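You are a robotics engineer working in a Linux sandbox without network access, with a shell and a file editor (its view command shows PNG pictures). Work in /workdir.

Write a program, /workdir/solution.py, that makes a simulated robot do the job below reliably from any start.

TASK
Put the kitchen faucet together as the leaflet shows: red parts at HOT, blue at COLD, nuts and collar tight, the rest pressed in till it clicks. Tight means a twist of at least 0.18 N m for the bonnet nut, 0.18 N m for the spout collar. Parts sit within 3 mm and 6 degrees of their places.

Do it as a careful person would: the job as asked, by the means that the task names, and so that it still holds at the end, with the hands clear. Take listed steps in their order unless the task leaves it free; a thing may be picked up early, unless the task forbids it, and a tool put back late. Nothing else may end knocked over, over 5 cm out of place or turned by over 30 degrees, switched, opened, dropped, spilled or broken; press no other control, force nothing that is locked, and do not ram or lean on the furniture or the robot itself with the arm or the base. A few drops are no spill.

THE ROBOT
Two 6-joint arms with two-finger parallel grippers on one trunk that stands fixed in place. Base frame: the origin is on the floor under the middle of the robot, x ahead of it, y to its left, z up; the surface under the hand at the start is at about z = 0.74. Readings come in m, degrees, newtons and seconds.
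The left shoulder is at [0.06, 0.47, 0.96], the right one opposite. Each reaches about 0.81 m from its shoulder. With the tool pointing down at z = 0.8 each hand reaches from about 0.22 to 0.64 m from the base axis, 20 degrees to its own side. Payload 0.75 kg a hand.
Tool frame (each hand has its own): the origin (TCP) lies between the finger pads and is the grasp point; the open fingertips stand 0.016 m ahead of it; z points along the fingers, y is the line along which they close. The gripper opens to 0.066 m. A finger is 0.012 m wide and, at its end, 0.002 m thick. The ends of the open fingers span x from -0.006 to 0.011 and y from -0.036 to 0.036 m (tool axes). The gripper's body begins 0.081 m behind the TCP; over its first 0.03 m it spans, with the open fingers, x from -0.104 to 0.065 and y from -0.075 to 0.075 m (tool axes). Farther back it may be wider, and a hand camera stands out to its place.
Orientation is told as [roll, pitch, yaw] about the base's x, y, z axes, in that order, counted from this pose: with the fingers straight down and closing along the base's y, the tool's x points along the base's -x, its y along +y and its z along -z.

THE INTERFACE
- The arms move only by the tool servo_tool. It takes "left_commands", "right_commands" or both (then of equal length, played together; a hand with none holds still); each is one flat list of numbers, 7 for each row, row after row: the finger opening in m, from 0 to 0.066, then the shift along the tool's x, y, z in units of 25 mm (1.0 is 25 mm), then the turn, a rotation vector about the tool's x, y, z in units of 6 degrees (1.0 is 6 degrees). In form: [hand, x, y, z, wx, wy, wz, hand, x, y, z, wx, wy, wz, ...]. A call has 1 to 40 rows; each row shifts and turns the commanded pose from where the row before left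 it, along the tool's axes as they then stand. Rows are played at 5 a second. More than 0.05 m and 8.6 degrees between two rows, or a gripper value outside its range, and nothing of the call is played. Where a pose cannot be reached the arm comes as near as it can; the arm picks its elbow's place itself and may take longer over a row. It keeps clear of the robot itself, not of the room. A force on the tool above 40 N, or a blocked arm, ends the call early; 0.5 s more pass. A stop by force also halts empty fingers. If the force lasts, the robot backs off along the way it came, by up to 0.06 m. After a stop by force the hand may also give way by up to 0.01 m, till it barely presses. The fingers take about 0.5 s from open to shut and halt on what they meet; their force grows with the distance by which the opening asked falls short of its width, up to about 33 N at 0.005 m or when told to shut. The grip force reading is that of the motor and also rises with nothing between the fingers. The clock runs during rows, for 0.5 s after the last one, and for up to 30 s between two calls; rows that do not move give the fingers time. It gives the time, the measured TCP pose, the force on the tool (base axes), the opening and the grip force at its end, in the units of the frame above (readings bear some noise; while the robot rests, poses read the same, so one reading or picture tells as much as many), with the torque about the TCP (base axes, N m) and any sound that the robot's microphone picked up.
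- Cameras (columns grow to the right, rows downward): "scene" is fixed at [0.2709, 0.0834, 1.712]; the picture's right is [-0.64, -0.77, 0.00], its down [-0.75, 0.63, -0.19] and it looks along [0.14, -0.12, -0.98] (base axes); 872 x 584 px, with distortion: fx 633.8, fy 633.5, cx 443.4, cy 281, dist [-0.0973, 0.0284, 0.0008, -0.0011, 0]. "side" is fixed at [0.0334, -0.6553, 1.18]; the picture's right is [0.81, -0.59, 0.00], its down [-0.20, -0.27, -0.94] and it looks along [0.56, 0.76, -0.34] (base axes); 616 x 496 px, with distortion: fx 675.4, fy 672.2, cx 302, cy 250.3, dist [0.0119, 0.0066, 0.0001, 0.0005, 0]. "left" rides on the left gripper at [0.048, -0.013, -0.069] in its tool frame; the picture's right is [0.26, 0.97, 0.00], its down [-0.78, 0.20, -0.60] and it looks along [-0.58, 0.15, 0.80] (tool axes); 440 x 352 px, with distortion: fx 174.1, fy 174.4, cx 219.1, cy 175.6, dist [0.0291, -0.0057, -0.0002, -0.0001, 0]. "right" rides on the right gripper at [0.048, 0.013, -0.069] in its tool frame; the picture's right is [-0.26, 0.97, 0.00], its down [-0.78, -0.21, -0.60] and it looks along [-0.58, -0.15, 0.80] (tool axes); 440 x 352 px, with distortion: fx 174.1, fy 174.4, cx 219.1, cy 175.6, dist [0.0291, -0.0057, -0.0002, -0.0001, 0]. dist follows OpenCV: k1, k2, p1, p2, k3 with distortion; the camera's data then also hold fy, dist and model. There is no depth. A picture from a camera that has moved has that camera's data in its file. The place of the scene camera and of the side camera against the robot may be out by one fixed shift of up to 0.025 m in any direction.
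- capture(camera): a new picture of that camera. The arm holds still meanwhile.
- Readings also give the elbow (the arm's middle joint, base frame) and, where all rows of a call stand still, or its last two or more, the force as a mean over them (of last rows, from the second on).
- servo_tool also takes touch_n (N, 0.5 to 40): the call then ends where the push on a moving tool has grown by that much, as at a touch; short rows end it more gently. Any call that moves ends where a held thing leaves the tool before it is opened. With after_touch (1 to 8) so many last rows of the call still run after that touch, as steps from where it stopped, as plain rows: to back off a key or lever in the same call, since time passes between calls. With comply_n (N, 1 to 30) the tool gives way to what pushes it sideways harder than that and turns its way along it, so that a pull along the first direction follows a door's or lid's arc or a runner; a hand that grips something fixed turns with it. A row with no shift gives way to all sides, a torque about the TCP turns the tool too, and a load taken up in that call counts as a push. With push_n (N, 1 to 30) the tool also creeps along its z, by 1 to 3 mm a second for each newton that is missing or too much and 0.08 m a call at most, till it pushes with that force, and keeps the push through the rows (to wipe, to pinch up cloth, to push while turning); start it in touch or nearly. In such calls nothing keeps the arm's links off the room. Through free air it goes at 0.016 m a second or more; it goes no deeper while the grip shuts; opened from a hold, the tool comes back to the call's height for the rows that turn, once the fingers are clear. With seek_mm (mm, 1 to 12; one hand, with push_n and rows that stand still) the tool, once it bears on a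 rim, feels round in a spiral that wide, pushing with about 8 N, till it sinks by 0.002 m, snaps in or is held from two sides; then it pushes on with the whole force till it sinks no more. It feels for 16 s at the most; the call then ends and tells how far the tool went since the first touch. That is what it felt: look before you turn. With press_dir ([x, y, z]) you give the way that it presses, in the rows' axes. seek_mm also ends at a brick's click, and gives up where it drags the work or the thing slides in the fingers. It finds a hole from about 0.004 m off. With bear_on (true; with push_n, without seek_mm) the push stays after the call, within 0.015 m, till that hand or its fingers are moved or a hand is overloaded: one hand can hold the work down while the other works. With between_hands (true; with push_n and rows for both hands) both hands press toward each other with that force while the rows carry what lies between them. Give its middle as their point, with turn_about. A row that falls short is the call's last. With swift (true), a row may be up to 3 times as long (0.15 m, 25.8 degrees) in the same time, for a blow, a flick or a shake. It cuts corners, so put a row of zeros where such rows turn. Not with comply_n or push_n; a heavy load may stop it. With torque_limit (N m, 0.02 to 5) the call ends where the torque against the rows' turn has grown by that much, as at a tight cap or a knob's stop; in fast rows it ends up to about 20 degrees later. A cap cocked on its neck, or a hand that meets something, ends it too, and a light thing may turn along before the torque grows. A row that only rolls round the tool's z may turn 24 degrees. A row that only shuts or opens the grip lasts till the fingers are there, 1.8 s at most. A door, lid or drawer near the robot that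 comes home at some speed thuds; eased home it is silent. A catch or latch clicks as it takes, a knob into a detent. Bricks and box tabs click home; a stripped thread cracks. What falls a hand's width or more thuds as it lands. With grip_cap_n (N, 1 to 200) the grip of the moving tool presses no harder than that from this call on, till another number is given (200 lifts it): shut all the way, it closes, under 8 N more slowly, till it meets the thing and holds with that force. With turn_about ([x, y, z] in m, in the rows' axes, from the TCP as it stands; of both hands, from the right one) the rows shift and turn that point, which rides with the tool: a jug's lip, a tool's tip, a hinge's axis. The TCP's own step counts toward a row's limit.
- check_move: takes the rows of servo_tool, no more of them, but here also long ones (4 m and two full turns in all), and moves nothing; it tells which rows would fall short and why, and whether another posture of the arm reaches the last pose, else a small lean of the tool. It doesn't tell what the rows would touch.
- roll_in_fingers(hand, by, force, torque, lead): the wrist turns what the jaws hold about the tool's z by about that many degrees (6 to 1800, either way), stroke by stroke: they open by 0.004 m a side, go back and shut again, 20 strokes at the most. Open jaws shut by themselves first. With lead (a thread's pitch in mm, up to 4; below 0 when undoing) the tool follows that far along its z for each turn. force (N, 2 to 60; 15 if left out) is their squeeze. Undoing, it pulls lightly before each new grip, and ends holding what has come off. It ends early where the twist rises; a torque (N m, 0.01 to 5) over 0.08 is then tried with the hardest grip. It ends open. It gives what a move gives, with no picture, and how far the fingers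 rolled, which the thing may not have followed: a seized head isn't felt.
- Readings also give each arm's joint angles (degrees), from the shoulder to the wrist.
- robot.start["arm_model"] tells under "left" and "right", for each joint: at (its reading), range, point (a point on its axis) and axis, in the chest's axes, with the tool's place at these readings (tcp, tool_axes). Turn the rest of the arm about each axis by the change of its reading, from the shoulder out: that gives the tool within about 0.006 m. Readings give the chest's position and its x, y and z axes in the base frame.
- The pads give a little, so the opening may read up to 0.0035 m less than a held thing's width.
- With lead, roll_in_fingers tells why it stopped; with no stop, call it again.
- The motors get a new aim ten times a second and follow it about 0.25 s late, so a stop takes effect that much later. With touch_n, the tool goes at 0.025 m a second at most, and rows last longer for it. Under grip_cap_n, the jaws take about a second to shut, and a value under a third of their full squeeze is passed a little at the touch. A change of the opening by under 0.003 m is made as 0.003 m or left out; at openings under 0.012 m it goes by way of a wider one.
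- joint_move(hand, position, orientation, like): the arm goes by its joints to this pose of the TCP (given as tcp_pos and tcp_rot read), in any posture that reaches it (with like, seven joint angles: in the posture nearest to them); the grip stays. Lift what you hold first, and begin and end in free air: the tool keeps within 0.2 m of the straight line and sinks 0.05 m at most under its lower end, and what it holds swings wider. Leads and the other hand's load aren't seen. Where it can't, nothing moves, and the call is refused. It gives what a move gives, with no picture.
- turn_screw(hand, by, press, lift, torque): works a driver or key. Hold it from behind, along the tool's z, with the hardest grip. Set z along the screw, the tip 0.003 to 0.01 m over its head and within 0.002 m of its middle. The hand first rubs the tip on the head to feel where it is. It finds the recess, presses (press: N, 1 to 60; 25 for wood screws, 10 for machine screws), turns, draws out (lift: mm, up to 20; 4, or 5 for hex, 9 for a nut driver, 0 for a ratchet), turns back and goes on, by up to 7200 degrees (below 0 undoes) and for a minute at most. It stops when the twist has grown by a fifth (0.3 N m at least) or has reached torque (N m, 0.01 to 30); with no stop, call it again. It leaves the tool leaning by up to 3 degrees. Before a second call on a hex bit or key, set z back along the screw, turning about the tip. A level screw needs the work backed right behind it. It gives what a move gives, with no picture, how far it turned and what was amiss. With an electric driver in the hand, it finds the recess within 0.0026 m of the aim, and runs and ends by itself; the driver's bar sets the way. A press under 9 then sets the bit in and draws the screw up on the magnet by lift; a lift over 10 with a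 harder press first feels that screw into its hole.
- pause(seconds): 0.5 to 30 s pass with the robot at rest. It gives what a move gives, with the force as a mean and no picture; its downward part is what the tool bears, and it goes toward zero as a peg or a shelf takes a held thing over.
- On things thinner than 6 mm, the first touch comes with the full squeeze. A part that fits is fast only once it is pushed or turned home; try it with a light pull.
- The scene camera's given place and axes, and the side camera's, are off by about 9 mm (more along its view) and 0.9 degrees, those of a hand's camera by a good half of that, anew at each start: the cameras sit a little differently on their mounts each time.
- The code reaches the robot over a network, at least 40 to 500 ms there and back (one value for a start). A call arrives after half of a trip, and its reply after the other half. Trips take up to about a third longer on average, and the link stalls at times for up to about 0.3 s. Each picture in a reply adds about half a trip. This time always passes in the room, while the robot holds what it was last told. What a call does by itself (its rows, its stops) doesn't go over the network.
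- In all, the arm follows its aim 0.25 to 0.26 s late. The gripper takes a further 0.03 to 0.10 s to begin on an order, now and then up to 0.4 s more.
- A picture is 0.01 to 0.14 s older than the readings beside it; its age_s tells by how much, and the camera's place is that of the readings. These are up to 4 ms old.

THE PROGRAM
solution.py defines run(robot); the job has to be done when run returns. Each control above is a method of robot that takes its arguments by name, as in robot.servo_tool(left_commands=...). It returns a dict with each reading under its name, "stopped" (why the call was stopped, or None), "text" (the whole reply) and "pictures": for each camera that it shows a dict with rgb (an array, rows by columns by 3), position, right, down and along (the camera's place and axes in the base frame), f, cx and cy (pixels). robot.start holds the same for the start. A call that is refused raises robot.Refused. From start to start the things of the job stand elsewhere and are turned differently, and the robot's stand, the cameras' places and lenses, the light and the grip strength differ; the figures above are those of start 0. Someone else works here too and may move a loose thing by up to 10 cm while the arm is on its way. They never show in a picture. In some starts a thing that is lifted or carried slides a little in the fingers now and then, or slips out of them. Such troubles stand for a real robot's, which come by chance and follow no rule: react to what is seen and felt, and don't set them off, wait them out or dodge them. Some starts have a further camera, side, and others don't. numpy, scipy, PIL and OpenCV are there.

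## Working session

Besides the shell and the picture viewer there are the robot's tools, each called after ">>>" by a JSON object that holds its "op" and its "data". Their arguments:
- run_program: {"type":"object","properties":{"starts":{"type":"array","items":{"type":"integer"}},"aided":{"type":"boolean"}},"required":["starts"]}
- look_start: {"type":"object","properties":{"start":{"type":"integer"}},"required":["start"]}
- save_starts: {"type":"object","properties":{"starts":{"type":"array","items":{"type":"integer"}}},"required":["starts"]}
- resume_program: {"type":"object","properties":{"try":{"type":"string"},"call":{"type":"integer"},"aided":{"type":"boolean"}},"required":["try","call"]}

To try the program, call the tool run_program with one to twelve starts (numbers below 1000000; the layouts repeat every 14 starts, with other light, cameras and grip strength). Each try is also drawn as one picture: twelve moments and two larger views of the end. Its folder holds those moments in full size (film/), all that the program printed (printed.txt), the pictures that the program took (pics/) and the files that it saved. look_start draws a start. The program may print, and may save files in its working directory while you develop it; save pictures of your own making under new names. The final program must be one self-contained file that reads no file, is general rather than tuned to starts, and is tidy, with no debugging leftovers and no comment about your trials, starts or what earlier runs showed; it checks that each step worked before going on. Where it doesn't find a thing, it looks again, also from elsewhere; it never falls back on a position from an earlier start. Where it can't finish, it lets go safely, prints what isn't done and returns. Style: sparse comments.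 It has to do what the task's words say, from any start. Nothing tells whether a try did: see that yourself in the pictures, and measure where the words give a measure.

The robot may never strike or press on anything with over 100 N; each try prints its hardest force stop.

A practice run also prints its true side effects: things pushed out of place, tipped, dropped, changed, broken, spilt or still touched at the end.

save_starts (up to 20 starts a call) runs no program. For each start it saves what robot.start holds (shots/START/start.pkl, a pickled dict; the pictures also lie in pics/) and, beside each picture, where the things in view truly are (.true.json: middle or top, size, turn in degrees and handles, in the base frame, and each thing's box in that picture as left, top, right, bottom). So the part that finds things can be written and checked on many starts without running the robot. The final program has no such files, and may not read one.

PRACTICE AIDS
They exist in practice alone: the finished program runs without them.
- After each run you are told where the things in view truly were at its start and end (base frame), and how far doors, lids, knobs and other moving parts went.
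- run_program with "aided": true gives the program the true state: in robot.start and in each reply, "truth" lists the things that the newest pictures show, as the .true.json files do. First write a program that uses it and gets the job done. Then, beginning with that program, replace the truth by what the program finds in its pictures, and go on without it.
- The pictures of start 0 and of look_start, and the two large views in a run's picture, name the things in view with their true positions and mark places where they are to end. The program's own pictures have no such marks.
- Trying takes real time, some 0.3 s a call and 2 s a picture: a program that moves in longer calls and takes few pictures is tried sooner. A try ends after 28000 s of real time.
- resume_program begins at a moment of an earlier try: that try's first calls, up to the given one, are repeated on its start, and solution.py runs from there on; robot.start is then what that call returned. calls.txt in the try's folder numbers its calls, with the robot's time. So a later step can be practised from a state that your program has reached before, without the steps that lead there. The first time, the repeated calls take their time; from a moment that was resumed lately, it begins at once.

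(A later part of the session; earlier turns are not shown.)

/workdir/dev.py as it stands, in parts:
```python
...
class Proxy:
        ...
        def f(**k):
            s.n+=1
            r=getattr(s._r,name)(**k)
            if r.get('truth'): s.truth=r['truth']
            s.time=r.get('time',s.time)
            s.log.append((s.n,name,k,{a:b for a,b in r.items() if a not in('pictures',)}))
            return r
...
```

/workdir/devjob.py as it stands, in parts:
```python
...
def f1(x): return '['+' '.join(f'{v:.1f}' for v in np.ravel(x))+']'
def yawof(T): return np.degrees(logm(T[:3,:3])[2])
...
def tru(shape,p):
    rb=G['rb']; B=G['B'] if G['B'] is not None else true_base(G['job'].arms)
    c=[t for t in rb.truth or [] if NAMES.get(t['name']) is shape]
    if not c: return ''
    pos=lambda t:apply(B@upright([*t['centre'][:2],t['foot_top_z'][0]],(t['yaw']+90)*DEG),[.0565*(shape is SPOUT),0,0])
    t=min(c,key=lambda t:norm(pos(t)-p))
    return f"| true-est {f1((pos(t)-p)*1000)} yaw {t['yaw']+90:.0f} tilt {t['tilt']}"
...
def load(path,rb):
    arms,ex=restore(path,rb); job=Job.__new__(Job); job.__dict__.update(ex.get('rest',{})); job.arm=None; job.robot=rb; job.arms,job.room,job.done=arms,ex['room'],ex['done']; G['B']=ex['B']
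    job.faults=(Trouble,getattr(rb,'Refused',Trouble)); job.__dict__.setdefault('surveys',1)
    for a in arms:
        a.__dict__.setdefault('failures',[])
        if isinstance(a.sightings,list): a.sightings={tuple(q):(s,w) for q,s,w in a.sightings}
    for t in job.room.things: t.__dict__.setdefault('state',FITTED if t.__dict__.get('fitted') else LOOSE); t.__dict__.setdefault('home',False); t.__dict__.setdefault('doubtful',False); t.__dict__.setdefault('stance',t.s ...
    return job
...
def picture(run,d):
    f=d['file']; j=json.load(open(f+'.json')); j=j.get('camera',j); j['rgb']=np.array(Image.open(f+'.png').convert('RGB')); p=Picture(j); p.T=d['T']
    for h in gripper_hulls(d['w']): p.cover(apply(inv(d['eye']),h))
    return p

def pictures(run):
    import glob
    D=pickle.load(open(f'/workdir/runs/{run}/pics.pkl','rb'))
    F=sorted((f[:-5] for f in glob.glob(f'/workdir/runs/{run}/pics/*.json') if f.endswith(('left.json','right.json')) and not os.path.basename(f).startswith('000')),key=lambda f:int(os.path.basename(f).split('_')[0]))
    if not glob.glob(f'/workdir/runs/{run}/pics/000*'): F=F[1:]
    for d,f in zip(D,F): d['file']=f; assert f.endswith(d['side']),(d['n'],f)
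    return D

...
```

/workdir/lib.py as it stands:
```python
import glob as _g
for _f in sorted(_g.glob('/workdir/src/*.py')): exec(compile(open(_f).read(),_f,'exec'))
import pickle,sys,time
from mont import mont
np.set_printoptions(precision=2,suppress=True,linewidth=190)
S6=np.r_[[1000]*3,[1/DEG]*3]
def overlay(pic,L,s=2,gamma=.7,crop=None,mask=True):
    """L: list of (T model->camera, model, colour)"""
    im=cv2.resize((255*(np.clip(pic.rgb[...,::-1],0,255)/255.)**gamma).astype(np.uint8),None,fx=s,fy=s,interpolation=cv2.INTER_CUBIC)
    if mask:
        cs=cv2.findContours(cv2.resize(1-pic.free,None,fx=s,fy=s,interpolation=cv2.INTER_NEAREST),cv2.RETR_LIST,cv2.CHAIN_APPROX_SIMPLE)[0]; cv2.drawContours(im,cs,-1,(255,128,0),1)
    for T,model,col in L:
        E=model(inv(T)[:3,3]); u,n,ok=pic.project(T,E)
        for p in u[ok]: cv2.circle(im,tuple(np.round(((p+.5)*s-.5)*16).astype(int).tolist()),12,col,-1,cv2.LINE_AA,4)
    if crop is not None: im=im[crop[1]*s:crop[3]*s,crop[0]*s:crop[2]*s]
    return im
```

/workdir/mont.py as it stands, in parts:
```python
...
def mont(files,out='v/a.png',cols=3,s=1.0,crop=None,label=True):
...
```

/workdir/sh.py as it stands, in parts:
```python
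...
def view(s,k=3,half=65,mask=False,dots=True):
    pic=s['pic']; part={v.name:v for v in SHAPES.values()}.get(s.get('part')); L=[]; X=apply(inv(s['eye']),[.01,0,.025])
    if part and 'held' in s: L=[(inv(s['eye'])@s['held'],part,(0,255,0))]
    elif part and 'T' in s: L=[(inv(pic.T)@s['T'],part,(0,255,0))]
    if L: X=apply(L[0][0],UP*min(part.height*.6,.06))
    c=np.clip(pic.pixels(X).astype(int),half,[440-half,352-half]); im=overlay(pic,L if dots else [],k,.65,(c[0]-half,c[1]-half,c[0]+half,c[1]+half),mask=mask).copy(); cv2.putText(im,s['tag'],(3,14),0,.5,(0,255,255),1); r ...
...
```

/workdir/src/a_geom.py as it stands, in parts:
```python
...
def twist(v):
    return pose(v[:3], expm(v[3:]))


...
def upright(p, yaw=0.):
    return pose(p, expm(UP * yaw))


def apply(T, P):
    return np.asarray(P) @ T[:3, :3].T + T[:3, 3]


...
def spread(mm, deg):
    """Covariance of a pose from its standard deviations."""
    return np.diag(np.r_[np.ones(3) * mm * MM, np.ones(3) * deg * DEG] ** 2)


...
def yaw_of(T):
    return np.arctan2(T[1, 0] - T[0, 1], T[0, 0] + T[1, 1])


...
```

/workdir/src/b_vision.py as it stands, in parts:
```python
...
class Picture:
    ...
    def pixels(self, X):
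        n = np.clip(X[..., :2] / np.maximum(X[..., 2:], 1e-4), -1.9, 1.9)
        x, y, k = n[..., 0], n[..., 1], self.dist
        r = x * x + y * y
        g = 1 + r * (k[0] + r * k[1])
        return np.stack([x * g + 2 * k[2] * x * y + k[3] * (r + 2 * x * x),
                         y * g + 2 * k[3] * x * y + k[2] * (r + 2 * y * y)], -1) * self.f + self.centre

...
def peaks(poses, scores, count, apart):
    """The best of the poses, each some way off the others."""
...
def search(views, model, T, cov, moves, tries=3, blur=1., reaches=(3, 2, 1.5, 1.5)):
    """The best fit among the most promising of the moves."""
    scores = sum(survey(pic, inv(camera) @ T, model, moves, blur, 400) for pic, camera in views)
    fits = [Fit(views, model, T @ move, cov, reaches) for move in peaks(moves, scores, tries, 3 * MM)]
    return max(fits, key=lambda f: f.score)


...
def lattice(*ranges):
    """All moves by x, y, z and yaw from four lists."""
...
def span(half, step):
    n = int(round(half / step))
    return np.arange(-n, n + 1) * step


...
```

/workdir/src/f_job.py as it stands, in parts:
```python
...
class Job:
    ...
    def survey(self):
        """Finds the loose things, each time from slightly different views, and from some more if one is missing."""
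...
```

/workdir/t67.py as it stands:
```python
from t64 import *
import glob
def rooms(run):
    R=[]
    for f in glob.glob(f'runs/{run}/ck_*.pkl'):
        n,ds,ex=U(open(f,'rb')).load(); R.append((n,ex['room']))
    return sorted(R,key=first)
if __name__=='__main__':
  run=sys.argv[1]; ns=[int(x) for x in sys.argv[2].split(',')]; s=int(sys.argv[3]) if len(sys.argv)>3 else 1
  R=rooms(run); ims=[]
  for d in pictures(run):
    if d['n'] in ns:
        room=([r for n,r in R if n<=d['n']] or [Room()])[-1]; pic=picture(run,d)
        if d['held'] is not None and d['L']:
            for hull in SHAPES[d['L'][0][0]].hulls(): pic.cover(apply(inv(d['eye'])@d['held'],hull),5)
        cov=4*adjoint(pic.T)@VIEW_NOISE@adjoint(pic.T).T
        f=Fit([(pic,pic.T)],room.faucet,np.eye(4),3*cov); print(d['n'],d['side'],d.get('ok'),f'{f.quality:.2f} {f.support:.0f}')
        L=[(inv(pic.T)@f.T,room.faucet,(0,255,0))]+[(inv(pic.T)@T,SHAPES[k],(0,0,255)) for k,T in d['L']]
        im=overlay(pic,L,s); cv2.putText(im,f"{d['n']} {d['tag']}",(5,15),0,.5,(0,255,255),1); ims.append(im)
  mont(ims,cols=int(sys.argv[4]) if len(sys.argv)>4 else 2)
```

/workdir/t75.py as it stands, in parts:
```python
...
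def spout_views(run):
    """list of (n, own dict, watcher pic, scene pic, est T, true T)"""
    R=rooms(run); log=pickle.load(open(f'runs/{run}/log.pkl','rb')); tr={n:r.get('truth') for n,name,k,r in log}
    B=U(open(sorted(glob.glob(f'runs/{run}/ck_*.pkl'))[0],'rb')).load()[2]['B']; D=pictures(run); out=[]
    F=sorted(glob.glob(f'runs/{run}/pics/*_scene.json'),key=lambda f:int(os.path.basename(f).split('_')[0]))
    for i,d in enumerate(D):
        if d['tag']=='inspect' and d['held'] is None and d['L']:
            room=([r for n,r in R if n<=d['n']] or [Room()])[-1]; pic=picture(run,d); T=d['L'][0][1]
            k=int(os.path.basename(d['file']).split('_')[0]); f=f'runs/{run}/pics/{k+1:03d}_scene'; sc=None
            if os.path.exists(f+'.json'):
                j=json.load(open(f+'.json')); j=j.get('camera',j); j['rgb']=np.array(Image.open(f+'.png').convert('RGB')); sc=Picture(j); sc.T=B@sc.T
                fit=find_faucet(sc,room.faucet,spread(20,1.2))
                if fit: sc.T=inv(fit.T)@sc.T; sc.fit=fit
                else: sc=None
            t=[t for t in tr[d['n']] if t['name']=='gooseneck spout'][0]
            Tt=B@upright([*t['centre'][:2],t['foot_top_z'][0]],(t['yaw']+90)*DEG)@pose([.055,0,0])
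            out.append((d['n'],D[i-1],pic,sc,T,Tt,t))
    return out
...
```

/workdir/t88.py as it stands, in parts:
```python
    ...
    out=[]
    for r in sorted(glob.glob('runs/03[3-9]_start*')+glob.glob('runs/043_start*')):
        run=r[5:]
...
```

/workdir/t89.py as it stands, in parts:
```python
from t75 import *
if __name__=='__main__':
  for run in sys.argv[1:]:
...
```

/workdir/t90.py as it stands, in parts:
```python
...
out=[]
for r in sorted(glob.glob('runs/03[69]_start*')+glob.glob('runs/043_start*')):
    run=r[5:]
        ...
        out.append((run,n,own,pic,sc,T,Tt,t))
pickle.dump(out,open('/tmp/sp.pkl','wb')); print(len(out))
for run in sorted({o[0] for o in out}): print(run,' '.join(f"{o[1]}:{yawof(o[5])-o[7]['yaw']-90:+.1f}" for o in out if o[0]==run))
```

```bash
cd /workdir && cat > t91.py <<'E'
from devjob import *
D=pickle.load(open('/tmp/sp.pkl','rb')); rng=np.random.default_rng(0)
def model_of(T): return SPOUT if T[2,3]<PORT_TOP else BARE_SPOUT
def A(views,model,T):
    moves = lattice([0], span(.004, .002), [0], span(12 * DEG, 1.5 * DEG))
    return yaw_of(search(views, model, T, spread([2, 2, 1], [1.5, 1.5, 4]), moves, 4).T)
def profile(view,model,T,blur=1.,h=.003,st=.0015):
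    yaws=span(12*DEG,.75*DEG); sh=span(h,st)
    moves=lattice(sh,sh,[0],yaws)
    s=survey(view[0],inv(view[1])@T,model,moves,blur,400).reshape(len(sh)**2,len(yaws))
    return yaws,s.max(0)
def C(views,model,T,**k):
    P=[profile(v,model,T,**k) for v in views]; return yaw_of(T)+P[0][0][sum(p[1] for p in P).argmax()]
def Dd(views,model,T,tries=4,sig=[2,2,1],rot=1.5):
    # joint over candidates, each view fitted on its own
    moves = lattice(span(.002,.002), span(.004, .002), [0], span(12 * DEG, 1.5 * DEG))
    F=[search([v], model, T, spread(sig, [rot, rot, 4]), moves, tries) for v in views]
    return [yaw_of(f.T) for f in F],[f.quality for f in F]
if __name__=='__main__':
    R=[]
    for run,n,own,pic,sc,T,Tt,t in D:
        true=(t['yaw']+90)*DEG; T0=T@upright(0,true-yaw_of(T)+rng.uniform(-5,5)*DEG); m=model_of(T); V=[(pic,pic.T),(sc,sc.T)]
        y,q=Dd(V,m,T0)
        r=[A(V,m,T0),A(V[:1],m,T0),C(V,m,T0),C(V[:1],m,T0),C(V[1:],m,T0),C(V,m,T0,blur=.6),*y]
        for p in (pic,sc): p.__dict__.pop('known',None)
        R.append(np.degrees(np.array(r)-true))
        if abs(R[-1]).max()>2.5: print(run,n,f1(R[-1]),f1(np.array(q)*10))
    R=np.array(R); print('A Aw C Cw Cs C.6 Dw Ds'); print('median',np.median(R,0)); print('>2',(abs(R+.5)>2).sum(0)); print('>3',(abs(R+.5)>3).sum(0)); print('mad',np.median(abs(R-np.median(R,0)),0))
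E
time python t91.py
```

```text
039_start79 790 [-2.6 3.6 -0.1 -0.8 1.4 -1.6 -15.7 0.4] [4.8 6.0]
039_start79 814 [-0.4 -0.8 -0.6 -0.6 3.9 -0.6 -0.9 3.7] [5.4 5.2]
039_start79 821 [-0.3 -0.4 -1.1 -1.9 12.4 -1.9 -0.4 -3.0] [5.2 5.4]
039_start83 679 [-1.4 0.2 -1.1 -0.3 -2.6 -1.8 -0.3 -7.4] [6.9 5.2]
039_start83 686 [-1.7 -0.7 -2.4 -0.9 -3.1 -2.4 -0.7 -3.0] [7.4 6.0]
039_start83 691 [-2.2 -0.7 -2.8 -0.6 -3.6 -2.1 -0.7 1.6] [6.6 5.0]
039_start83 698 [-0.5 -0.8 -2.7 -1.2 -4.2 -1.2 -0.8 -6.0] [7.0 5.3]
039_start83 705 [-2.3 -0.8 -3.2 -0.9 -3.2 -3.2 -0.8 -5.4] [6.4 5.9]
039_start87 733 [-0.7 -1.0 -0.3 -4.1 -0.3 -0.3 -1.0 -0.7] [6.2 7.2]
039_start87 740 [-0.4 -0.4 -0.5 -3.5 -0.5 -0.5 -0.6 -0.2] [6.1 6.9]
039_start88 772 [0.1 0.1 -1.0 -1.0 -0.3 -0.3 0.0 3.0] [7.4 4.7]
039_start89 742 [-0.6 -0.8 -0.4 -0.4 -5.6 -1.1 -0.9 -5.1] [6.2 3.8]
039_start89 757 [-1.3 -1.3 -1.9 -1.9 -4.9 -1.9 -1.1 1.8] [6.2 4.9]
039_start89 763 [-1.9 -1.3 -1.9 -1.1 -1.9 -1.9 -1.1 -3.0] [6.3 4.2]
039_start89 768 [-1.1 -0.7 -2.9 -2.1 -5.9 -2.1 -0.5 0.6] [6.4 4.3]
039_start89 775 [-0.9 -0.6 -3.0 -3.0 2.2 -1.5 -0.6 -5.5] [6.3 4.3]
039_start90 695 [-3.1 -0.4 0.1 -2.1 0.1 -0.6 -0.5 -0.7] [5.4 6.0]
039_start91 663 [-2.7 -0.8 -2.9 -0.7 -2.9 -2.2 -0.8 -2.6] [7.4 6.2]
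039_start91 685 [-1.3 -1.0 -2.1 -2.1 -2.8 -2.1 -1.1 -1.7] [7.4 6.2]
039_start91 695 [-0.4 -0.5 -1.6 -1.6 -0.9 -1.6 -0.6 2.7] [7.5 5.9]
039_start91 702 [-0.2 -0.1 -2.6 -2.6 -0.3 -0.3 -0.2 0.5] [7.1 6.1]
039_start92 712 [-0.3 -0.5 -0.5 -0.5 2.5 -0.5 -0.4 2.1] [6.7 5.9]
039_start92 719 [-0.9 -0.9 -1.0 -1.0 3.5 -1.0 -0.9 4.8] [6.9 5.6]
039_start92 726 [-1.2 -1.1 0.3 -1.2 1.1 -1.2 -0.9 -4.2] [6.8 5.6]
039_start92 733 [-0.8 -0.4 1.1 -2.7 3.3 1.1 -0.4 2.9] [6.3 5.7]
039_start92 738 [-0.2 -0.2 1.4 -2.4 4.4 -0.9 -0.2 4.8] [6.4 5.6]
039_start92 745 [-0.7 -0.5 1.1 -1.9 1.1 -0.4 -0.5 3.1] [6.1 6.0]
039_start93 850 [-0.6 -0.7 -0.9 -0.9 -1.6 -0.9 -0.7 -2.7] [6.6 4.2]
039_start93 859 [-0.6 -1.1 -1.2 -11.7 -1.2 -1.2 -0.9 -0.8] [6.9 4.5]
039_start93 867 [-0.8 -1.6 -2.0 -2.0 -2.0 -2.0 -1.7 -3.2] [7.1 4.2]
039_start94 739 [-0.4 -0.5 -0.8 -3.1 -0.1 -0.1 -0.5 -0.3] [6.5 5.5]
039_start95 727 [-0.8 -0.7 -3.0 -3.0 -1.5 -2.2 -1.6 -0.9] [5.1 6.3]
039_start95 754 [-0.3 -0.2 2.0 2.7 2.0 2.7 -0.2 -0.9] [6.2 5.9]
039_start95 768 [-0.3 -0.4 0.4 1.1 0.4 0.4 -0.4 -5.2] [5.9 6.1]
039_start96 752 [-0.2 -0.4 -1.9 -1.9 7.1 -1.9 -0.5 -4.4] [7.4 4.9]
039_start96 760 [-0.1 -0.2 -0.8 -0.8 -4.5 -0.8 -0.2 -1.7] [7.8 5.4]
039_start96 767 [-0.1 -0.8 -2.0 -1.2 -4.2 -1.2 -0.4 -4.0] [7.7 4.9]
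039_start96 774 [-0.9 -1.1 -2.4 -3.1 -2.4 -1.6 -0.9 -4.4] [7.8 4.0]
043_start100 906 [-0.8 -0.8 -0.9 -0.9 -8.4 -0.9 -1.0 7.4] [7.1 5.2]
043_start100 914 [-0.8 -0.5 -0.9 -0.9 -5.4 -0.9 -0.5 -6.0] [6.8 5.5]
043_start100 921 [-0.4 -0.1 -0.1 -0.1 -6.1 -0.1 0.1 -2.7] [7.2 4.5]
043_start100 928 [-1.2 -0.7 -1.5 -1.5 -4.5 -1.5 -0.6 -4.4] [7.0 5.5]
043_start100 939 [-0.1 0.1 -0.2 -1.7 12.5 -0.2 0.1 5.9] [6.3 5.0]
043_start100 947 [0.2 0.0 0.2 -0.6 0.2 0.2 0.0 2.8] [6.7 5.1]
043_start102 689 [1.1 -0.4 3.8 -1.4 5.3 0.1 -1.4 -0.2] [5.5 4.9]
043_start102 696 [-0.0 0.0 -2.0 -2.0 -11.0 -2.0 0.0 -1.4] [6.7 4.3]
043_start105 668 [-1.2 -1.4 -1.4 -1.4 -2.9 -1.4 -1.5 -4.3] [6.7 6.6]
043_start105 674 [-0.4 -0.5 -0.4 -0.4 -0.4 -0.4 -0.5 -3.2] [6.6 6.7]
043_start105 687 [-0.4 0.0 -3.1 -3.1 1.4 -2.3 -0.1 -2.2] [5.8 6.9]
043_start105 694 [-0.7 -0.3 -2.6 -3.3 1.2 -0.3 -0.3 -1.7] [6.0 6.8]
043_start106 722 [-0.9 -1.2 -1.2 -1.2 -1.2 -1.2 -1.1 -3.1] [6.9 4.5]
043_start106 730 [-0.2 -0.4 0.9 -0.6 0.9 0.9 -0.4 9.4] [6.7 5.7]
043_start106 737 [-1.0 -1.2 -0.2 -1.0 -0.2 -1.0 -1.1 10.8] [6.8 4.7]
043_start106 744 [-0.7 -1.2 -0.6 -1.3 -0.6 -1.3 -1.0 4.6] [6.9 5.9]
043_start106 753 [-0.3 -0.5 -0.3 -0.3 3.4 -1.1 -0.6 4.1] [6.5 4.9]
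043_start106 760 [-0.6 -0.5 0.2 -0.6 0.9 0.2 -0.4 -6.8] [6.4 4.8]
043_start107 881 [-1.7 -1.7 -3.1 -2.3 -3.8 -2.3 -1.7 4.8] [6.2 5.8]
043_start107 889 [-6.5 -1.4 -1.4 -1.4 -2.9 -2.9 -1.4 -1.8] [5.8 5.7]
043_start107 897 [-7.0 -2.9 -3.6 -2.8 -7.3 -3.6 -2.8 -3.3] [6.3 5.7]
043_start107 905 [-7.0 -2.0 -3.1 -1.6 -4.6 -3.1 -2.1 0.5] [5.9 5.5]
043_start107 915 [-1.5 -1.5 -2.4 -3.2 -2.4 -3.2 -1.6 -6.3] [5.6 5.8]
043_start108 706 [-1.0 -1.0 -1.4 -1.4 7.6 -0.6 -1.0 6.7] [7.7 4.0]
043_start108 714 [0.1 -0.3 1.8 -0.5 2.5 0.3 -0.3 1.8] [7.4 5.9]
043_start108 721 [-0.1 -0.5 3.7 -0.8 6.7 2.2 -0.5 2.7] [7.4 5.7]
043_start108 737 [-0.5 -0.3 0.9 0.1 3.9 0.9 -0.4 11.5] [7.3 5.5]
043_start108 744 [-0.0 0.2 1.3 0.5 2.0 0.5 0.3 2.6] [6.5 4.4]
043_start97 690 [-1.0 -1.0 -0.1 -0.1 1.4 -0.1 -0.5 6.3] [7.4 6.0]
043_start99 733 [-0.3 -0.2 -2.3 -3.8 -2.3 -0.1 -0.3 0.6] [6.5 6.1]
043_start99 736 [0.1 -0.4 -2.0 -4.3 1.0 -0.5 -3.4 0.6] [5.7 6.5]
A Aw C Cw Cs C.6 Dw Ds
median [-0.51 -0.57 -0.68 -1.18 -0.21 -0.76 -0.59 -0.29]
>2 [ 6  2 18 16 42  7  3 53]
>3 [ 3  1  3  6 29  2  1 35]
mad [0.36 0.32 0.67 0.6  1.13 0.53 0.35 1.04]
real	0m46.191s
user	0m44.557s
sys	0m3.022s
```

```bash
cd /workdir && cat > t92.py <<'E'
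from t75 import *
import t75
rng=np.random.default_rng(1)
def model_of(T): return SPOUT if T[2,3]<PORT_TOP else BARE_SPOUT
def A(views,model,T,tries=4,sig=([2,2,1],[1.5,1.5,4]),st=1.5,dy=.004):
    moves = lattice([0], span(dy, .002), [0], span(12 * DEG, st * DEG))
    f=search(views, model, T, spread(*sig), moves, tries); return yaw_of(f.T)
def watch_views(run):
    log=pickle.load(open(f'runs/{run}/log.pkl','rb')); tr={n:r.get('truth') for n,name,k,r in log}; D=pictures(run)
    for i,d in enumerate(D):
        if d['tag']=='inspect' and d['held'] is None and d['L']:
            t=[t for t in tr[d['n']] if t['name']=='gooseneck spout'][0]
            yield d['n'],D[i-1],picture(run,d),d['L'][0][1],t
if __name__=='__main__':
  R=[]
  for r in sorted(glob.glob('runs/03[2-9]_start*')+glob.glob('runs/043_start*')):
    run=r[5:]
    try: V=list(watch_views(run))
    except Exception as e: print(run,'skip',repr(e)[:60]); continue
    for n,own,pic,T,t in V:
      for rep in range(2):
        true=(t['yaw']+90)*DEG; T0=T@upright(0,true-yaw_of(T)+rng.uniform(-5,5)*DEG)@twist(np.r_[rng.normal(0,.0007,3),rng.normal(0,.3*DEG,2),0]); m=model_of(T); W=[(pic,pic.T)]
        r=[A(W,m,T0),A(W,m,T0,8),A(W,m,T0,12,st=1),A(W,m,T0,8,([1,1,1],[.7,.7,4])),A(W,SPOUT,T0,8),A(W,m,T0,8,dy=0)]
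        R.append(np.degrees(np.array(r)-true))
        if abs(R[-1]+.5).max()>2: print(run,n,f1(R[-1]),'logged',round(yawof(T)-t['yaw']-90,1))
  R=np.array(R); print(len(R),'median',np.median(R,0)); print('>1.5',(abs(R+.5)>1.5).sum(0)); print('>2',(abs(R+.5)>2).sum(0)); print('>3',(abs(R+.5)>3).sum(0)); print('mad',np.median(abs(R-np.median(R,0)),0))
E
time python t92.py
```

```text
032_start63 skip KeyError('file')
032_start64 skip KeyError('file')
032_start65 skip KeyError('file')
032_start66 skip KeyError('file')
032_start67 skip KeyError('file')
032_start68 skip KeyError('file')
032_start69 skip KeyError('file')
032_start70 skip KeyError('file')
032_start71 skip KeyError('file')
032_start72 skip KeyError('file')
032_start73 skip KeyError('file')
032_start74 skip KeyError('file')
035_start75 685 [-0.4 -3.9 -0.5 -0.6 -4.0 -3.9] logged -0.4
035_start78 702 [-10.3 -10.3 -10.5 -10.4 -10.4 -10.3] logged -10.4
035_start78 702 [9.1 9.1 -1.6 9.1 9.1 9.1] logged -10.4
035_start78 709 [-8.2 -8.2 -9.3 -8.1 -8.2 -7.6] logged -8.0
035_start78 709 [-12.2 0.9 -8.3 -9.1 -8.1 -8.2] logged -8.0
035_start78 716 [-8.4 -8.4 -8.4 -8.5 -8.4 -8.4] logged -8.9
035_start78 716 [-8.8 -8.8 -8.5 -8.8 -8.8 -8.8] logged -8.9
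035_start78 723 [-9.7 -9.7 -9.7 -6.1 -9.7 -10.0] logged -9.7
035_start78 723 [-9.7 -9.7 -9.7 -9.6 -9.6 -9.7] logged -9.7
035_start82 755 [-3.6 -0.5 -0.5 -0.5 -0.5 -0.5] logged -0.8
035_start82 761 [-2.9 0.3 0.2 0.3 0.3 0.2] logged 0.1
035_start83 755 [0.3 0.3 0.3 -10.9 0.3 0.3] logged 0.1
035_start84 678 [0.2 0.2 0.3 -2.7 0.2 0.2] logged -1.1
035_start84 678 [-3.5 -3.5 -0.0 -3.2 -3.5 -0.5] logged -1.1
035_start84 683 [0.2 0.2 -3.7 -3.5 0.2 -3.6] logged -3.1
035_start84 683 [-3.7 -3.7 -3.7 -3.7 -3.7 -3.7] logged -3.1
035_start84 690 [-13.7 -12.7 -4.7 -13.1 -12.7 -13.7] logged -5.0
035_start84 690 [-4.8 -4.8 -4.8 -4.8 -4.8 -4.8] logged -5.0
035_start84 696 [-7.5 -7.5 -2.9 -7.5 -7.5 -4.5] logged -4.3
035_start84 696 [-7.6 -7.6 -7.6 -7.5 -7.6 -7.5] logged -4.3
035_start85 678 [0.0 0.0 -3.3 0.1 0.0 0.0] logged -0.5
035_start86 824 [1.1 -1.5 -1.5 -1.5 -1.4 -6.7] logged -1.9
035_start86 824 [-1.7 -1.7 -2.5 -1.7 -1.7 -2.7] logged -1.9
035_start86 831 [-2.1 -2.1 -3.5 1.2 -1.7 -1.8] logged -1.1
035_start86 831 [1.5 -1.9 -1.9 -1.9 -1.8 1.5] logged -1.1
035_start86 837 [-2.1 -2.1 -2.1 -2.1 -2.6 -2.3] logged -2.2
035_start86 837 [-1.8 -1.9 -11.8 -1.8 -11.6 -1.9] logged -2.2
037_start84 656 [-0.4 9.1 -7.1 9.2 -1.2 -1.2] logged -1.0
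037_start84 664 [0.1 0.1 3.9 0.0 -0.1 0.3] logged 0.5
037_start84 672 [-9.7 -9.7 0.6 -9.7 -9.7 0.3] logged 0.4
037_start84 672 [-9.6 -9.3 0.8 -9.3 -9.6 -9.7] logged 0.4
037_start84 692 [12.8 12.8 -0.1 -11.7 12.8 -11.6] logged 0.1
037_start84 692 [0.1 12.5 12.5 -11.6 12.5 12.5] logged 0.1
037_start84 698 [-4.4 -1.3 -1.4 -1.0 -1.3 -0.9] logged -0.9
037_start84 706 [-0.3 -0.3 3.9 -0.5 -0.3 -0.3] logged -0.4
039_start79 804 [-2.0 0.2 -9.8 -1.9 0.5 -2.0] logged -0.8
039_start79 821 [-0.3 -0.3 -0.5 -0.5 -0.3 -6.8] logged 0.0
039_start79 828 [-0.6 -0.6 -0.6 -0.6 -0.6 -6.9] logged -0.3
039_start89 763 [-12.3 -1.5 -1.5 -1.2 -12.1 -6.6] logged -1.9
039_start91 695 [-0.8 -0.8 -0.7 -0.8 -0.8 1.9] logged -0.5
039_start95 727 [-1.6 -1.6 -0.7 -1.6 -3.7 -1.6] logged -5.9
039_start95 727 [-0.7 -0.7 -0.7 -2.0 -3.8 -1.6] logged -5.9
043_start103 689 [-1.0 -1.0 -2.5 -0.9 -1.0 -1.0] logged -0.6
043_start103 701 [-1.2 -1.2 -1.1 -1.3 -1.2 -2.6] logged -0.5
043_start107 897 [-1.9 -1.9 -2.0 -2.3 -2.1 -2.9] logged -1.8
043_start107 897 [-2.3 -2.3 -2.3 -3.0 -2.1 -2.3] logged -1.8
043_start107 905 [-2.1 -1.5 -1.6 -7.3 -1.9 -2.1] logged -2.2
043_start107 905 [-1.1 -1.5 -11.9 -1.0 -2.0 -1.0] logged -2.2
043_start97 703 [-0.1 -0.1 -0.2 -0.9 -0.1 -6.2] logged -0.1
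043_start98 733 [-0.7 -0.7 -0.7 -7.6 -0.9 -0.6] logged -0.3
484 median [-0.48 -0.48 -0.5  -0.52 -0.5  -0.5 ]
>1.5 [29 24 29 31 28 34]
>2 [22 19 23 25 24 28]
>3 [19 18 19 22 22 23]
mad [0.39 0.38 0.39 0.38 0.38 0.39]
real	2m27.699s
user	2m27.422s
sys	0m0.188s
```

```bash
cd /workdir && cat > t93.py <<'E'
from t92 import *
ims=[]
for a in sys.argv[1:]:
    run,ns=a.split(':'); ns=[int(x) for x in ns.split(',')]
    for n,own,p,T,t in watch_views(run):
        if n in ns:
            T=T@upright(0,(t['yaw']+90-.5)*DEG-yaw_of(T))
            u=p.pixels(apply(inv(p.T)@T,[[-.055,0,.13]]))[0].astype(int); c=[max(u[0]-60,0),max(u[1]-60,0)]; c+=[c[0]+120,c[1]+120]
            ims.append(overlay(p,[],4,crop=c,mask=False)); ims.append(overlay(p,[(inv(p.T)@T,BARE_SPOUT,(0,0,255))],4,crop=c,mask=False))
mont(ims,cols=4)
E
rm -f v/*.png; python t93.py 035_start78:702,716 035_start84:690 037_start84:672,692 035_start86:837
```

```text
(no output)
```

View /workdir/v/a.png

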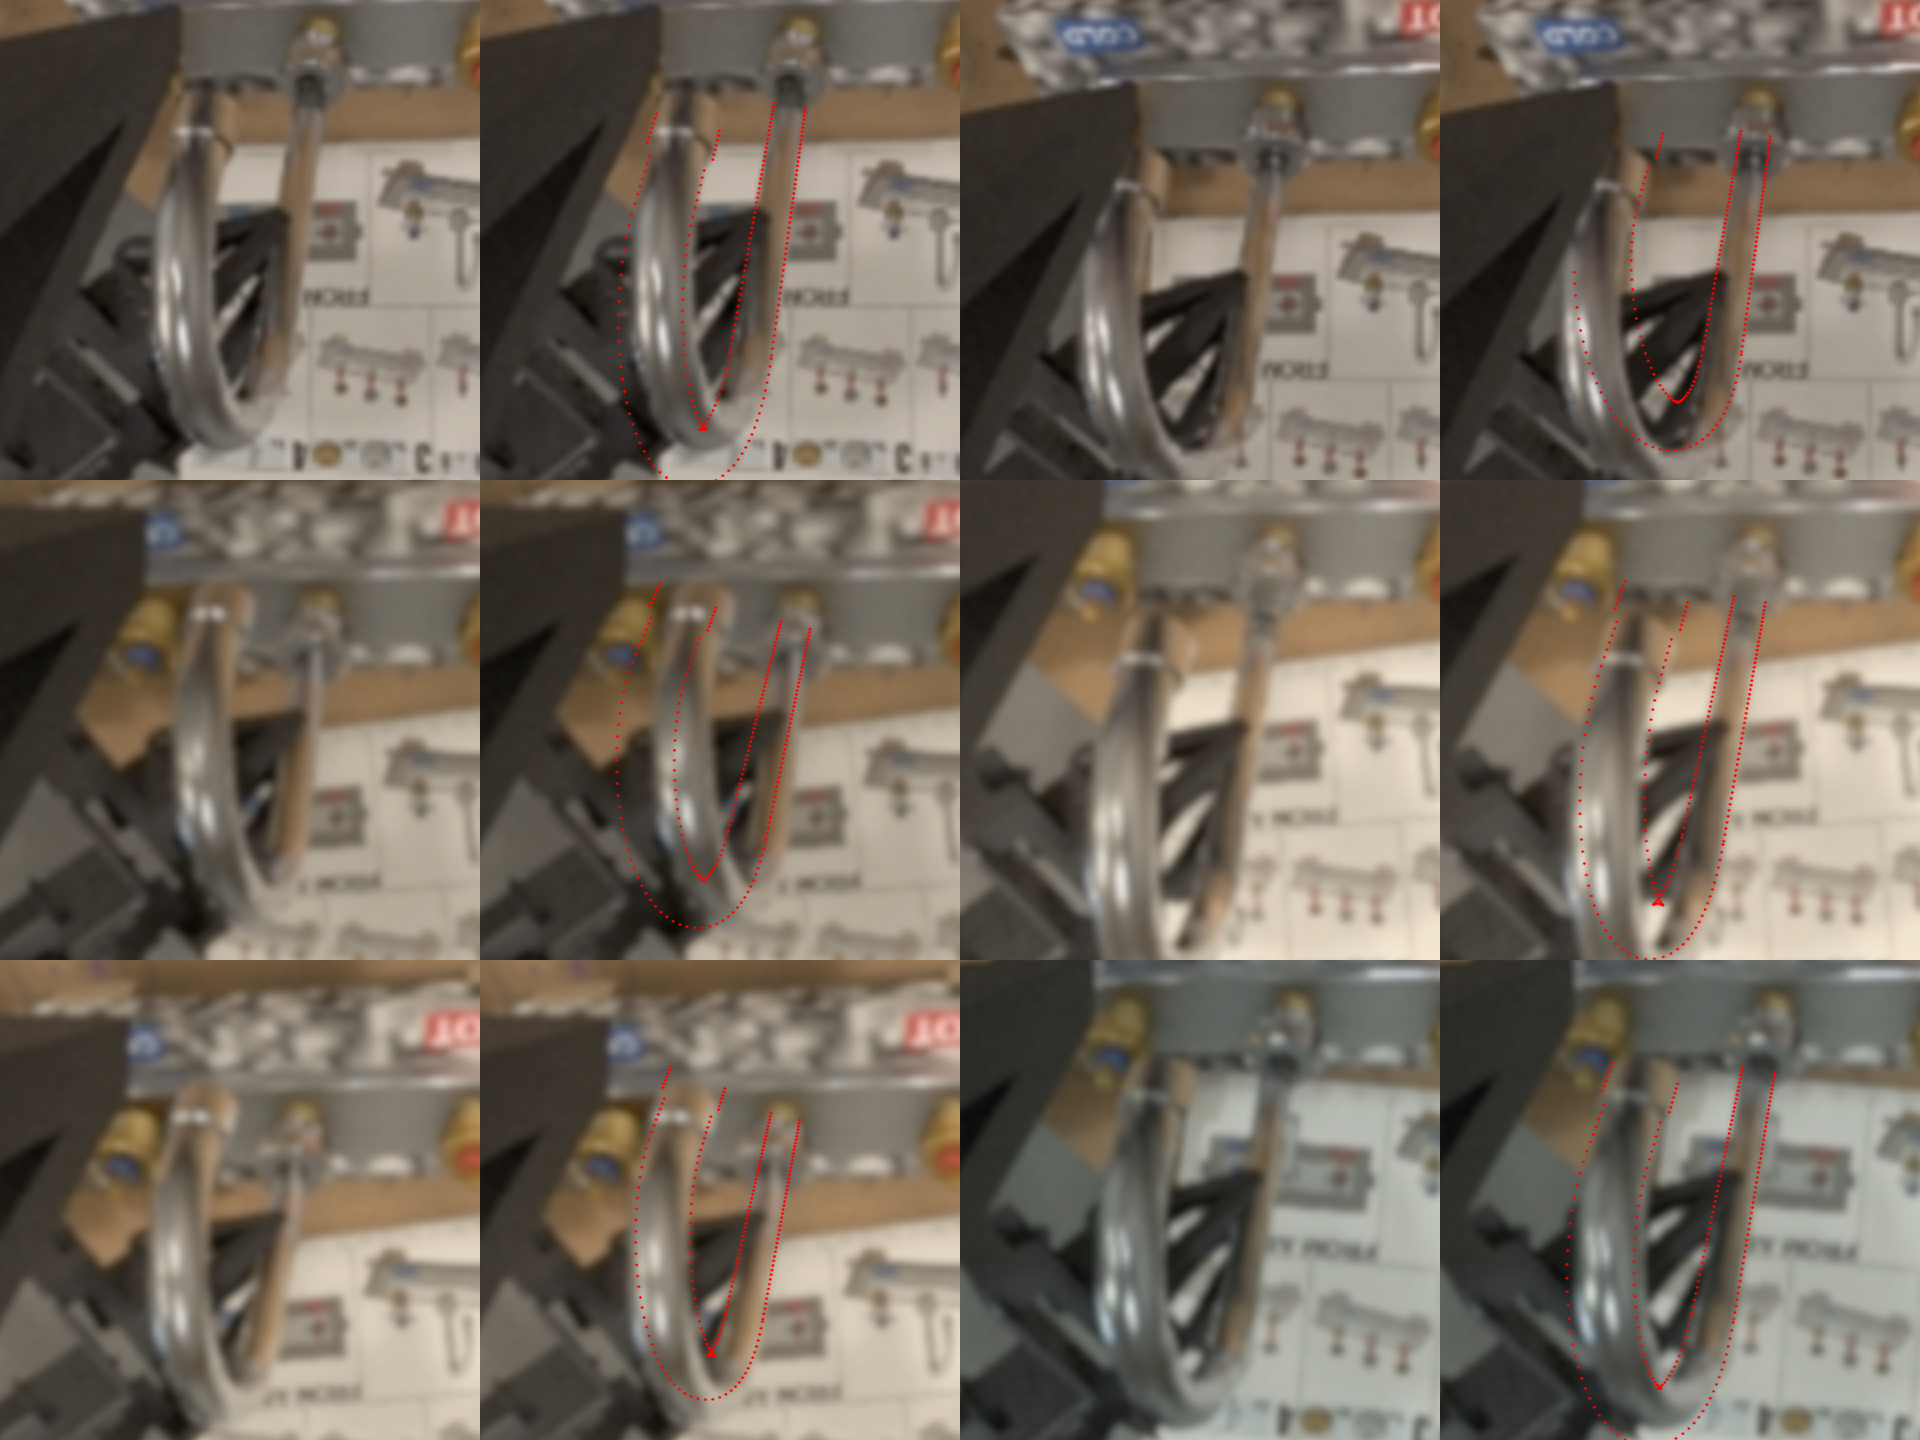

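```bash
cd /workdir && cat > t94.py <<'E'
from t92 import *
def A(views,model,T,tries=4,sig=([2,2,3],[1.5,1.5,4]),st=1.5,dy=.004,dz=.012,reaches=(3,2,1.5,1.5)):
    moves = lattice([0], span(dy, .002), span(dz,.003), span(12 * DEG, st * DEG))
    f=search(views, model, T, spread(*sig), moves, tries,1.,reaches); return yaw_of(f.T),(f.T-T)[2,3],f.quality
R=[]
for r in sorted(glob.glob('runs/03[3-9]_start*')+glob.glob('runs/043_start*')):
    run=r[5:]
    try: V=list(watch_views(run))
    except Exception as e: print(run,'skip',repr(e)[:60]); continue
    for n,own,pic,T,t in V:
        true=(t['yaw']+90)*DEG; T0=T@upright(0,true-yaw_of(T)+rng.uniform(-5,5)*DEG)@twist(np.r_[rng.normal(0,.0007,3),rng.normal(0,.3*DEG,2),0]); m=model_of(T); W=[(pic,pic.T)]
        r=[A(W,m,T0),A(W,m,T0,10),A(W,m,T0,20),A(W,m,T0,10,dy=.002),A(W,SPOUT,T0,10),A(W,m,T0,10,([1.5,1.5,3],[.7,.7,4]))]
        R.append(np.degrees(np.array(r)[:,0]-true))
        if abs(R[-1]+.5).max()>2: print(run,n,f1(R[-1]),'dz',f1(np.array(r)[:,1]*1000),'q',f1(np.array(r)[:,2]*10),'true dz',round((t['foot_top_z'][0]-T[2,3])*1000,1))
R=np.array(R); print(len(R),'median',np.median(R,0)); print('>1.5',(abs(R+.5)>1.5).sum(0)); print('>2',(abs(R+.5)>2).sum(0)); print('>3',(abs(R+.5)>3).sum(0)); print('mad',np.median(abs(R-np.median(R,0)),0))
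E
time python t94.py
```

```text
035_start78 716 [12.0 12.0 -0.3 12.0 12.0 12.3] dz [12.0 12.0 11.8 12.0 12.0 11.3] q [6.2 6.2 6.1 6.2 6.2 6.4] true dz 19.4
035_start80 802 [-3.1 0.1 0.1 0.1 0.1 0.4] dz [-0.7 6.1 6.1 6.1 6.1 3.1] q [5.9 6.8 6.8 6.8 6.8 6.6] true dz 2.1
035_start82 755 [-3.8 -0.7 -0.7 -0.9 -0.7 -0.8] dz [2.0 2.9 2.9 4.5 2.9 3.7] q [5.8 6.1 6.1 6.0 6.1 6.1] true dz 1.5
035_start82 761 [-3.1 -0.0 -0.0 -0.0 -0.0 0.1] dz [0.5 1.6 1.6 1.7 1.6 0.6] q [5.9 6.2 6.2 6.3 6.2 6.2] true dz 1.0
035_start84 678 [-3.4 -3.2 -0.6 -0.0 -3.2 -3.2] dz [-0.6 2.1 4.5 0.9 2.1 0.4] q [5.1 5.4 5.4 5.2 5.4 5.2] true dz 2.5
035_start84 683 [-3.5 -3.5 -0.1 -3.5 -3.5 -3.5] dz [-5.3 -5.3 4.0 -5.3 -5.3 -5.2] q [5.1 5.1 5.7 5.1 5.1 5.1] true dz 5.1
035_start84 690 [-6.0 -6.0 -6.0 -6.0 -6.0 -6.0] dz [-13.1 -13.1 -13.1 -13.1 -13.1 -13.7] q [4.1 4.1 4.1 4.1 4.1 4.0] true dz 2.0
035_start84 696 [-4.8 -1.5 -1.2 -4.8 -1.5 -1.9] dz [-2.2 -5.7 -1.8 -2.2 -5.7 -5.6] q [4.6 4.7 5.4 4.6 4.7 4.7] true dz 1.5
037_start84 672 [1.2 1.2 1.2 1.2 0.9 10.8] dz [-1.4 -1.4 -1.4 -1.4 -1.6 8.9] q [5.2 5.2 5.2 5.2 5.2 5.3] true dz 15.9
037_start84 698 [-4.8 -4.8 -4.8 -1.0 -4.8 -1.2] dz [-4.7 -4.7 -4.7 -4.2 -4.7 -9.6] q [4.9 4.9 4.9 5.6 4.9 4.8] true dz -4.9
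037_start84 713 [-4.0 -0.7 -0.7 -0.7 -0.7 -1.0] dz [-6.1 4.2 4.2 3.6 4.2 4.0] q [4.8 5.4 5.4 5.5 5.4 5.0] true dz 2.3
039_start79 797 [-1.8 -17.2 -17.2 -17.2 -1.4 -2.0] dz [1.9 -0.7 -0.7 -0.7 1.6 2.6] q [5.6 5.8 5.8 5.8 5.6 5.7] true dz 0.3
039_start79 804 [-2.2 -2.2 -2.2 -2.2 -0.4 -16.7] dz [2.8 2.8 2.8 2.8 -2.9 -8.2] q [5.2 5.2 5.2 5.2 5.3 5.1] true dz -0.6
039_start83 679 [0.0 -10.1 -10.1 -10.1 -10.1 0.2] dz [2.7 -5.9 -5.9 -5.9 -6.2 1.5] q [6.9 7.0 7.0 7.0 7.0 6.9] true dz -0.4
039_start87 744 [-3.8 -0.7 -0.8 -0.7 -0.7 -0.6] dz [0.9 0.6 3.1 0.6 0.6 0.2] q [5.2 6.2 6.3 6.2 6.2 6.3] true dz -0.2
039_start88 779 [-3.4 -0.3 -0.3 -0.3 -0.3 -0.5] dz [-4.7 2.1 2.1 2.1 2.1 2.3] q [5.6 7.0 7.0 7.0 7.0 6.8] true dz 2.8
039_start89 742 [-0.8 -0.8 -11.3 -0.8 -0.3 -0.7] dz [-0.1 -0.1 -4.0 -0.1 -1.5 -1.1] q [6.1 6.1 6.3 6.1 6.4 6.3] true dz -1.2
039_start89 768 [-4.3 -0.7 -0.7 -0.7 -0.7 -0.7] dz [-3.5 0.8 0.8 0.8 0.8 -0.1] q [5.3 6.5 6.5 6.5 6.5 6.4] true dz 1.3
039_start90 695 [-4.4 -0.5 -0.8 -0.6 -0.5 -0.7] dz [5.2 2.0 3.6 3.8 2.0 1.6] q [4.8 5.5 5.7 5.6 5.5 5.6] true dz 1.9
039_start95 727 [-3.6 -3.6 -0.8 -0.5 -3.7 -3.5] dz [-2.8 3.1 -0.3 1.5 -2.9 -3.5] q [5.0 5.0 5.4 5.5 5.5 5.1] true dz 0.2
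043_start102 696 [-2.8 -0.1 -0.1 -0.1 -0.1 -0.1] dz [-5.6 0.4 0.4 2.2 0.4 0.1] q [5.7 6.7 6.7 6.8 6.7 6.6] true dz -0.3
043_start102 710 [-2.9 0.2 0.2 0.2 0.2 0.1] dz [1.6 -0.8 -0.8 0.3 -0.8 0.9] q [5.6 6.8 6.8 6.8 6.8 6.7] true dz 0.4
043_start104 699 [-4.0 -0.7 -0.7 -0.9 -0.7 -0.8] dz [3.9 0.4 0.4 -1.4 0.4 1.1] q [4.5 5.7 5.7 5.6 5.7 5.7] true dz 1.1
043_start105 687 [-3.2 -0.1 -0.1 -0.1 -0.1 0.0] dz [-0.9 1.9 1.9 1.9 1.9 0.8] q [5.2 6.1 6.1 6.1 6.1 5.7] true dz 1.3
043_start107 897 [-2.9 -1.8 -1.8 -1.8 -1.7 -3.0] dz [-0.3 -1.0 -1.0 -1.0 -1.1 -0.6] q [6.1 6.5 6.5 6.5 6.4 6.1] true dz -1.3
043_start98 755 [-4.6 -0.8 -0.8 -0.8 -0.8 -0.8] dz [-2.9 1.5 1.5 1.5 1.5 1.2] q [5.5 7.0 7.0 7.0 7.0 7.1] true dz 1.5
043_start99 733 [-4.1 -4.0 -0.3 -3.9 -4.0 -4.4] dz [9.7 7.1 -0.0 9.8 7.1 5.5] q [5.8 5.9 6.7 6.1 5.9 5.6] true dz 0.6
242 median [-0.61 -0.53 -0.53 -0.53 -0.51 -0.51]
>1.5 [26 13  9 11  9 11]
>2 [22  9  5  7  8  9]
>3 [13  7  5  6  6  6]
mad [0.38 0.36 0.34 0.35 0.34 0.36]
real	2m3.286s
user	2m4.358s
sys	0m0.782s
```

```bash
cd /workdir && cat > t95.py <<'E'
from devjob import *
D=pickle.load(open('/tmp/sp.pkl','rb')); rng=np.random.default_rng(0)
def model_of(T): return SPOUT if T[2,3]<PORT_TOP else BARE_SPOUT
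def A(views,model,T,tries=4,dz=0,sz=1):
    moves = lattice([0], span(.004, .002), span(dz,.003), span(12 * DEG, 1.5 * DEG))
    return yaw_of(search(views, model, T, spread([2, 2, sz], [1.5, 1.5, 4]), moves, tries).T)
def J(views,model,T,own,tries=12,dz=0,sz=1,k=1):
    moves = lattice([0], span(.004, .002), span(dz,.003), span(12 * DEG, 1.5 * DEG)); cov=spread([2, 2, sz], [1.5, 1.5, 4])
    scores=survey(views[0][0],inv(views[0][1])@T,model,moves,1.,400)
    fits=[Fit(views[:1],model,T@m,cov,(3,2,1.5,1.5)) for m in peaks(moves,scores,tries,3*MM)]
    return yaw_of(max(fits,key=lambda f:f.score+k*Fit(views[1:],model,f.T,spread(2,[.5,.5,.01]),(3,2,1.5,1.5)).score).T)
R=[]
for run,n,own,pic,sc,T,Tt,t in D:
    for rep in range(2):
        true=(t['yaw']+90)*DEG; T0=T@upright(0,true-yaw_of(T)+rng.uniform(-5,5)*DEG)@twist(np.r_[rng.normal(0,.0007,3),rng.normal(0,.3*DEG,2),0]); m=model_of(T); V=[(pic,pic.T),(sc,sc.T)]
        r=[A(V,m,T0),A(V,m,T0,12),A(V,m,T0,12,.006,2),A(V[:1],m,T0,12),J(V,m,T0,own),J(V,m,T0,own,k=.5),J(V,m,T0,own,16,.006,2)]
        R.append(np.degrees(np.array(r)-true))
        if abs(R[-1]+.5).max()>2: print(run,n,f1(R[-1]))
    for p in (pic,sc): p.__dict__.pop('known',None)
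R=np.array(R); print(len(R),'median',np.median(R,0)); print('>1.5',(abs(R+.5)>1.5).sum(0)); print('>2',(abs(R+.5)>2).sum(0)); print('>3',(abs(R+.5)>3).sum(0)); print('mad',np.median(abs(R-np.median(R,0)),0))
E
time python t95.py
```

```text
039_start79 790 [-8.9 0.4 0.3 -9.1 -9.1 -9.1 0.2]
039_start79 797 [-1.1 -1.1 -1.1 -1.4 4.2 -1.4 -1.3]
039_start79 804 [-0.5 -0.5 -0.4 -0.4 -6.8 -0.4 -0.4]
039_start79 804 [-0.7 -0.7 -0.6 -4.6 -4.6 -4.6 -0.3]
039_start79 828 [-0.3 -0.3 -0.0 -6.9 -0.4 -0.4 -0.5]
039_start83 698 [-6.5 -6.5 -0.5 -0.8 -0.8 -0.8 -0.5]
039_start89 750 [-1.6 -1.6 -1.7 -6.5 -1.3 -1.3 -1.0]
039_start89 757 [-11.8 -1.3 -1.3 -1.5 -1.4 -1.4 -1.3]
039_start89 763 [-1.5 -1.5 -1.5 -1.5 -12.3 -1.5 -1.0]
039_start89 763 [-0.6 -0.6 -3.5 -1.5 -6.8 -1.5 -0.6]
039_start89 775 [-2.7 -2.7 -0.8 -0.7 -0.7 -0.7 -0.7]
039_start91 663 [-1.6 -0.6 -2.7 -0.8 -0.8 -0.8 -1.1]
039_start92 745 [-0.6 -0.6 -0.6 -0.5 -0.5 -0.5 3.6]
039_start94 734 [-0.7 -0.2 -0.4 -12.2 -0.7 -0.7 -0.4]
039_start95 689 [-1.1 -6.2 1.1 -0.8 -0.8 -0.8 -0.6]
043_start102 689 [1.9 1.9 -0.4 -1.6 0.2 0.2 -0.2]
043_start104 682 [-0.5 -0.5 -0.7 -1.4 -8.4 -1.4 -1.0]
043_start105 674 [-3.2 -3.2 -0.5 -0.5 -0.5 -0.5 -0.9]
043_start105 674 [-0.9 -5.4 -0.7 -0.6 -0.6 -0.6 -0.2]
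043_start106 737 [-1.4 -1.4 -0.9 -1.6 -6.5 -1.6 -0.7]
043_start106 744 [9.2 3.9 0.4 -1.4 -1.5 -1.5 -0.9]
043_start107 889 [-6.6 -6.6 0.5 -1.5 -7.1 -1.5 -1.2]
043_start107 889 [-6.5 -4.5 -6.6 -1.5 -1.6 -1.6 0.7]
043_start107 897 [-2.0 -2.0 -1.8 -2.7 -2.7 -2.7 -2.7]
043_start107 897 [-2.0 -2.0 -1.8 -2.8 -2.8 -2.8 -1.8]
043_start107 905 [-7.2 -4.6 0.8 -2.0 -2.0 -2.0 -1.7]
043_start107 905 [-7.0 -4.6 1.0 -2.0 -3.0 -2.0 -1.7]
043_start107 922 [-2.4 -2.4 -0.9 -7.7 2.0 2.0 -1.0]
043_start107 922 [-0.8 -0.8 -0.9 -1.0 -3.2 -3.2 -1.1]
043_start108 714 [-0.8 -0.8 0.2 -0.4 2.3 -0.4 -0.2]
296 median [-0.49 -0.48 -0.38 -0.59 -0.56 -0.56 -0.46]
>1.5 [18 18  8 10 19  7  2]
>2 [11 11  3  8 15  6  2]
>3 [8 8 1 6 9 2 1]
mad [0.37 0.36 0.34 0.34 0.35 0.34 0.38]
real	5m0.019s
user	4m56.335s
sys	0m3.341s
```

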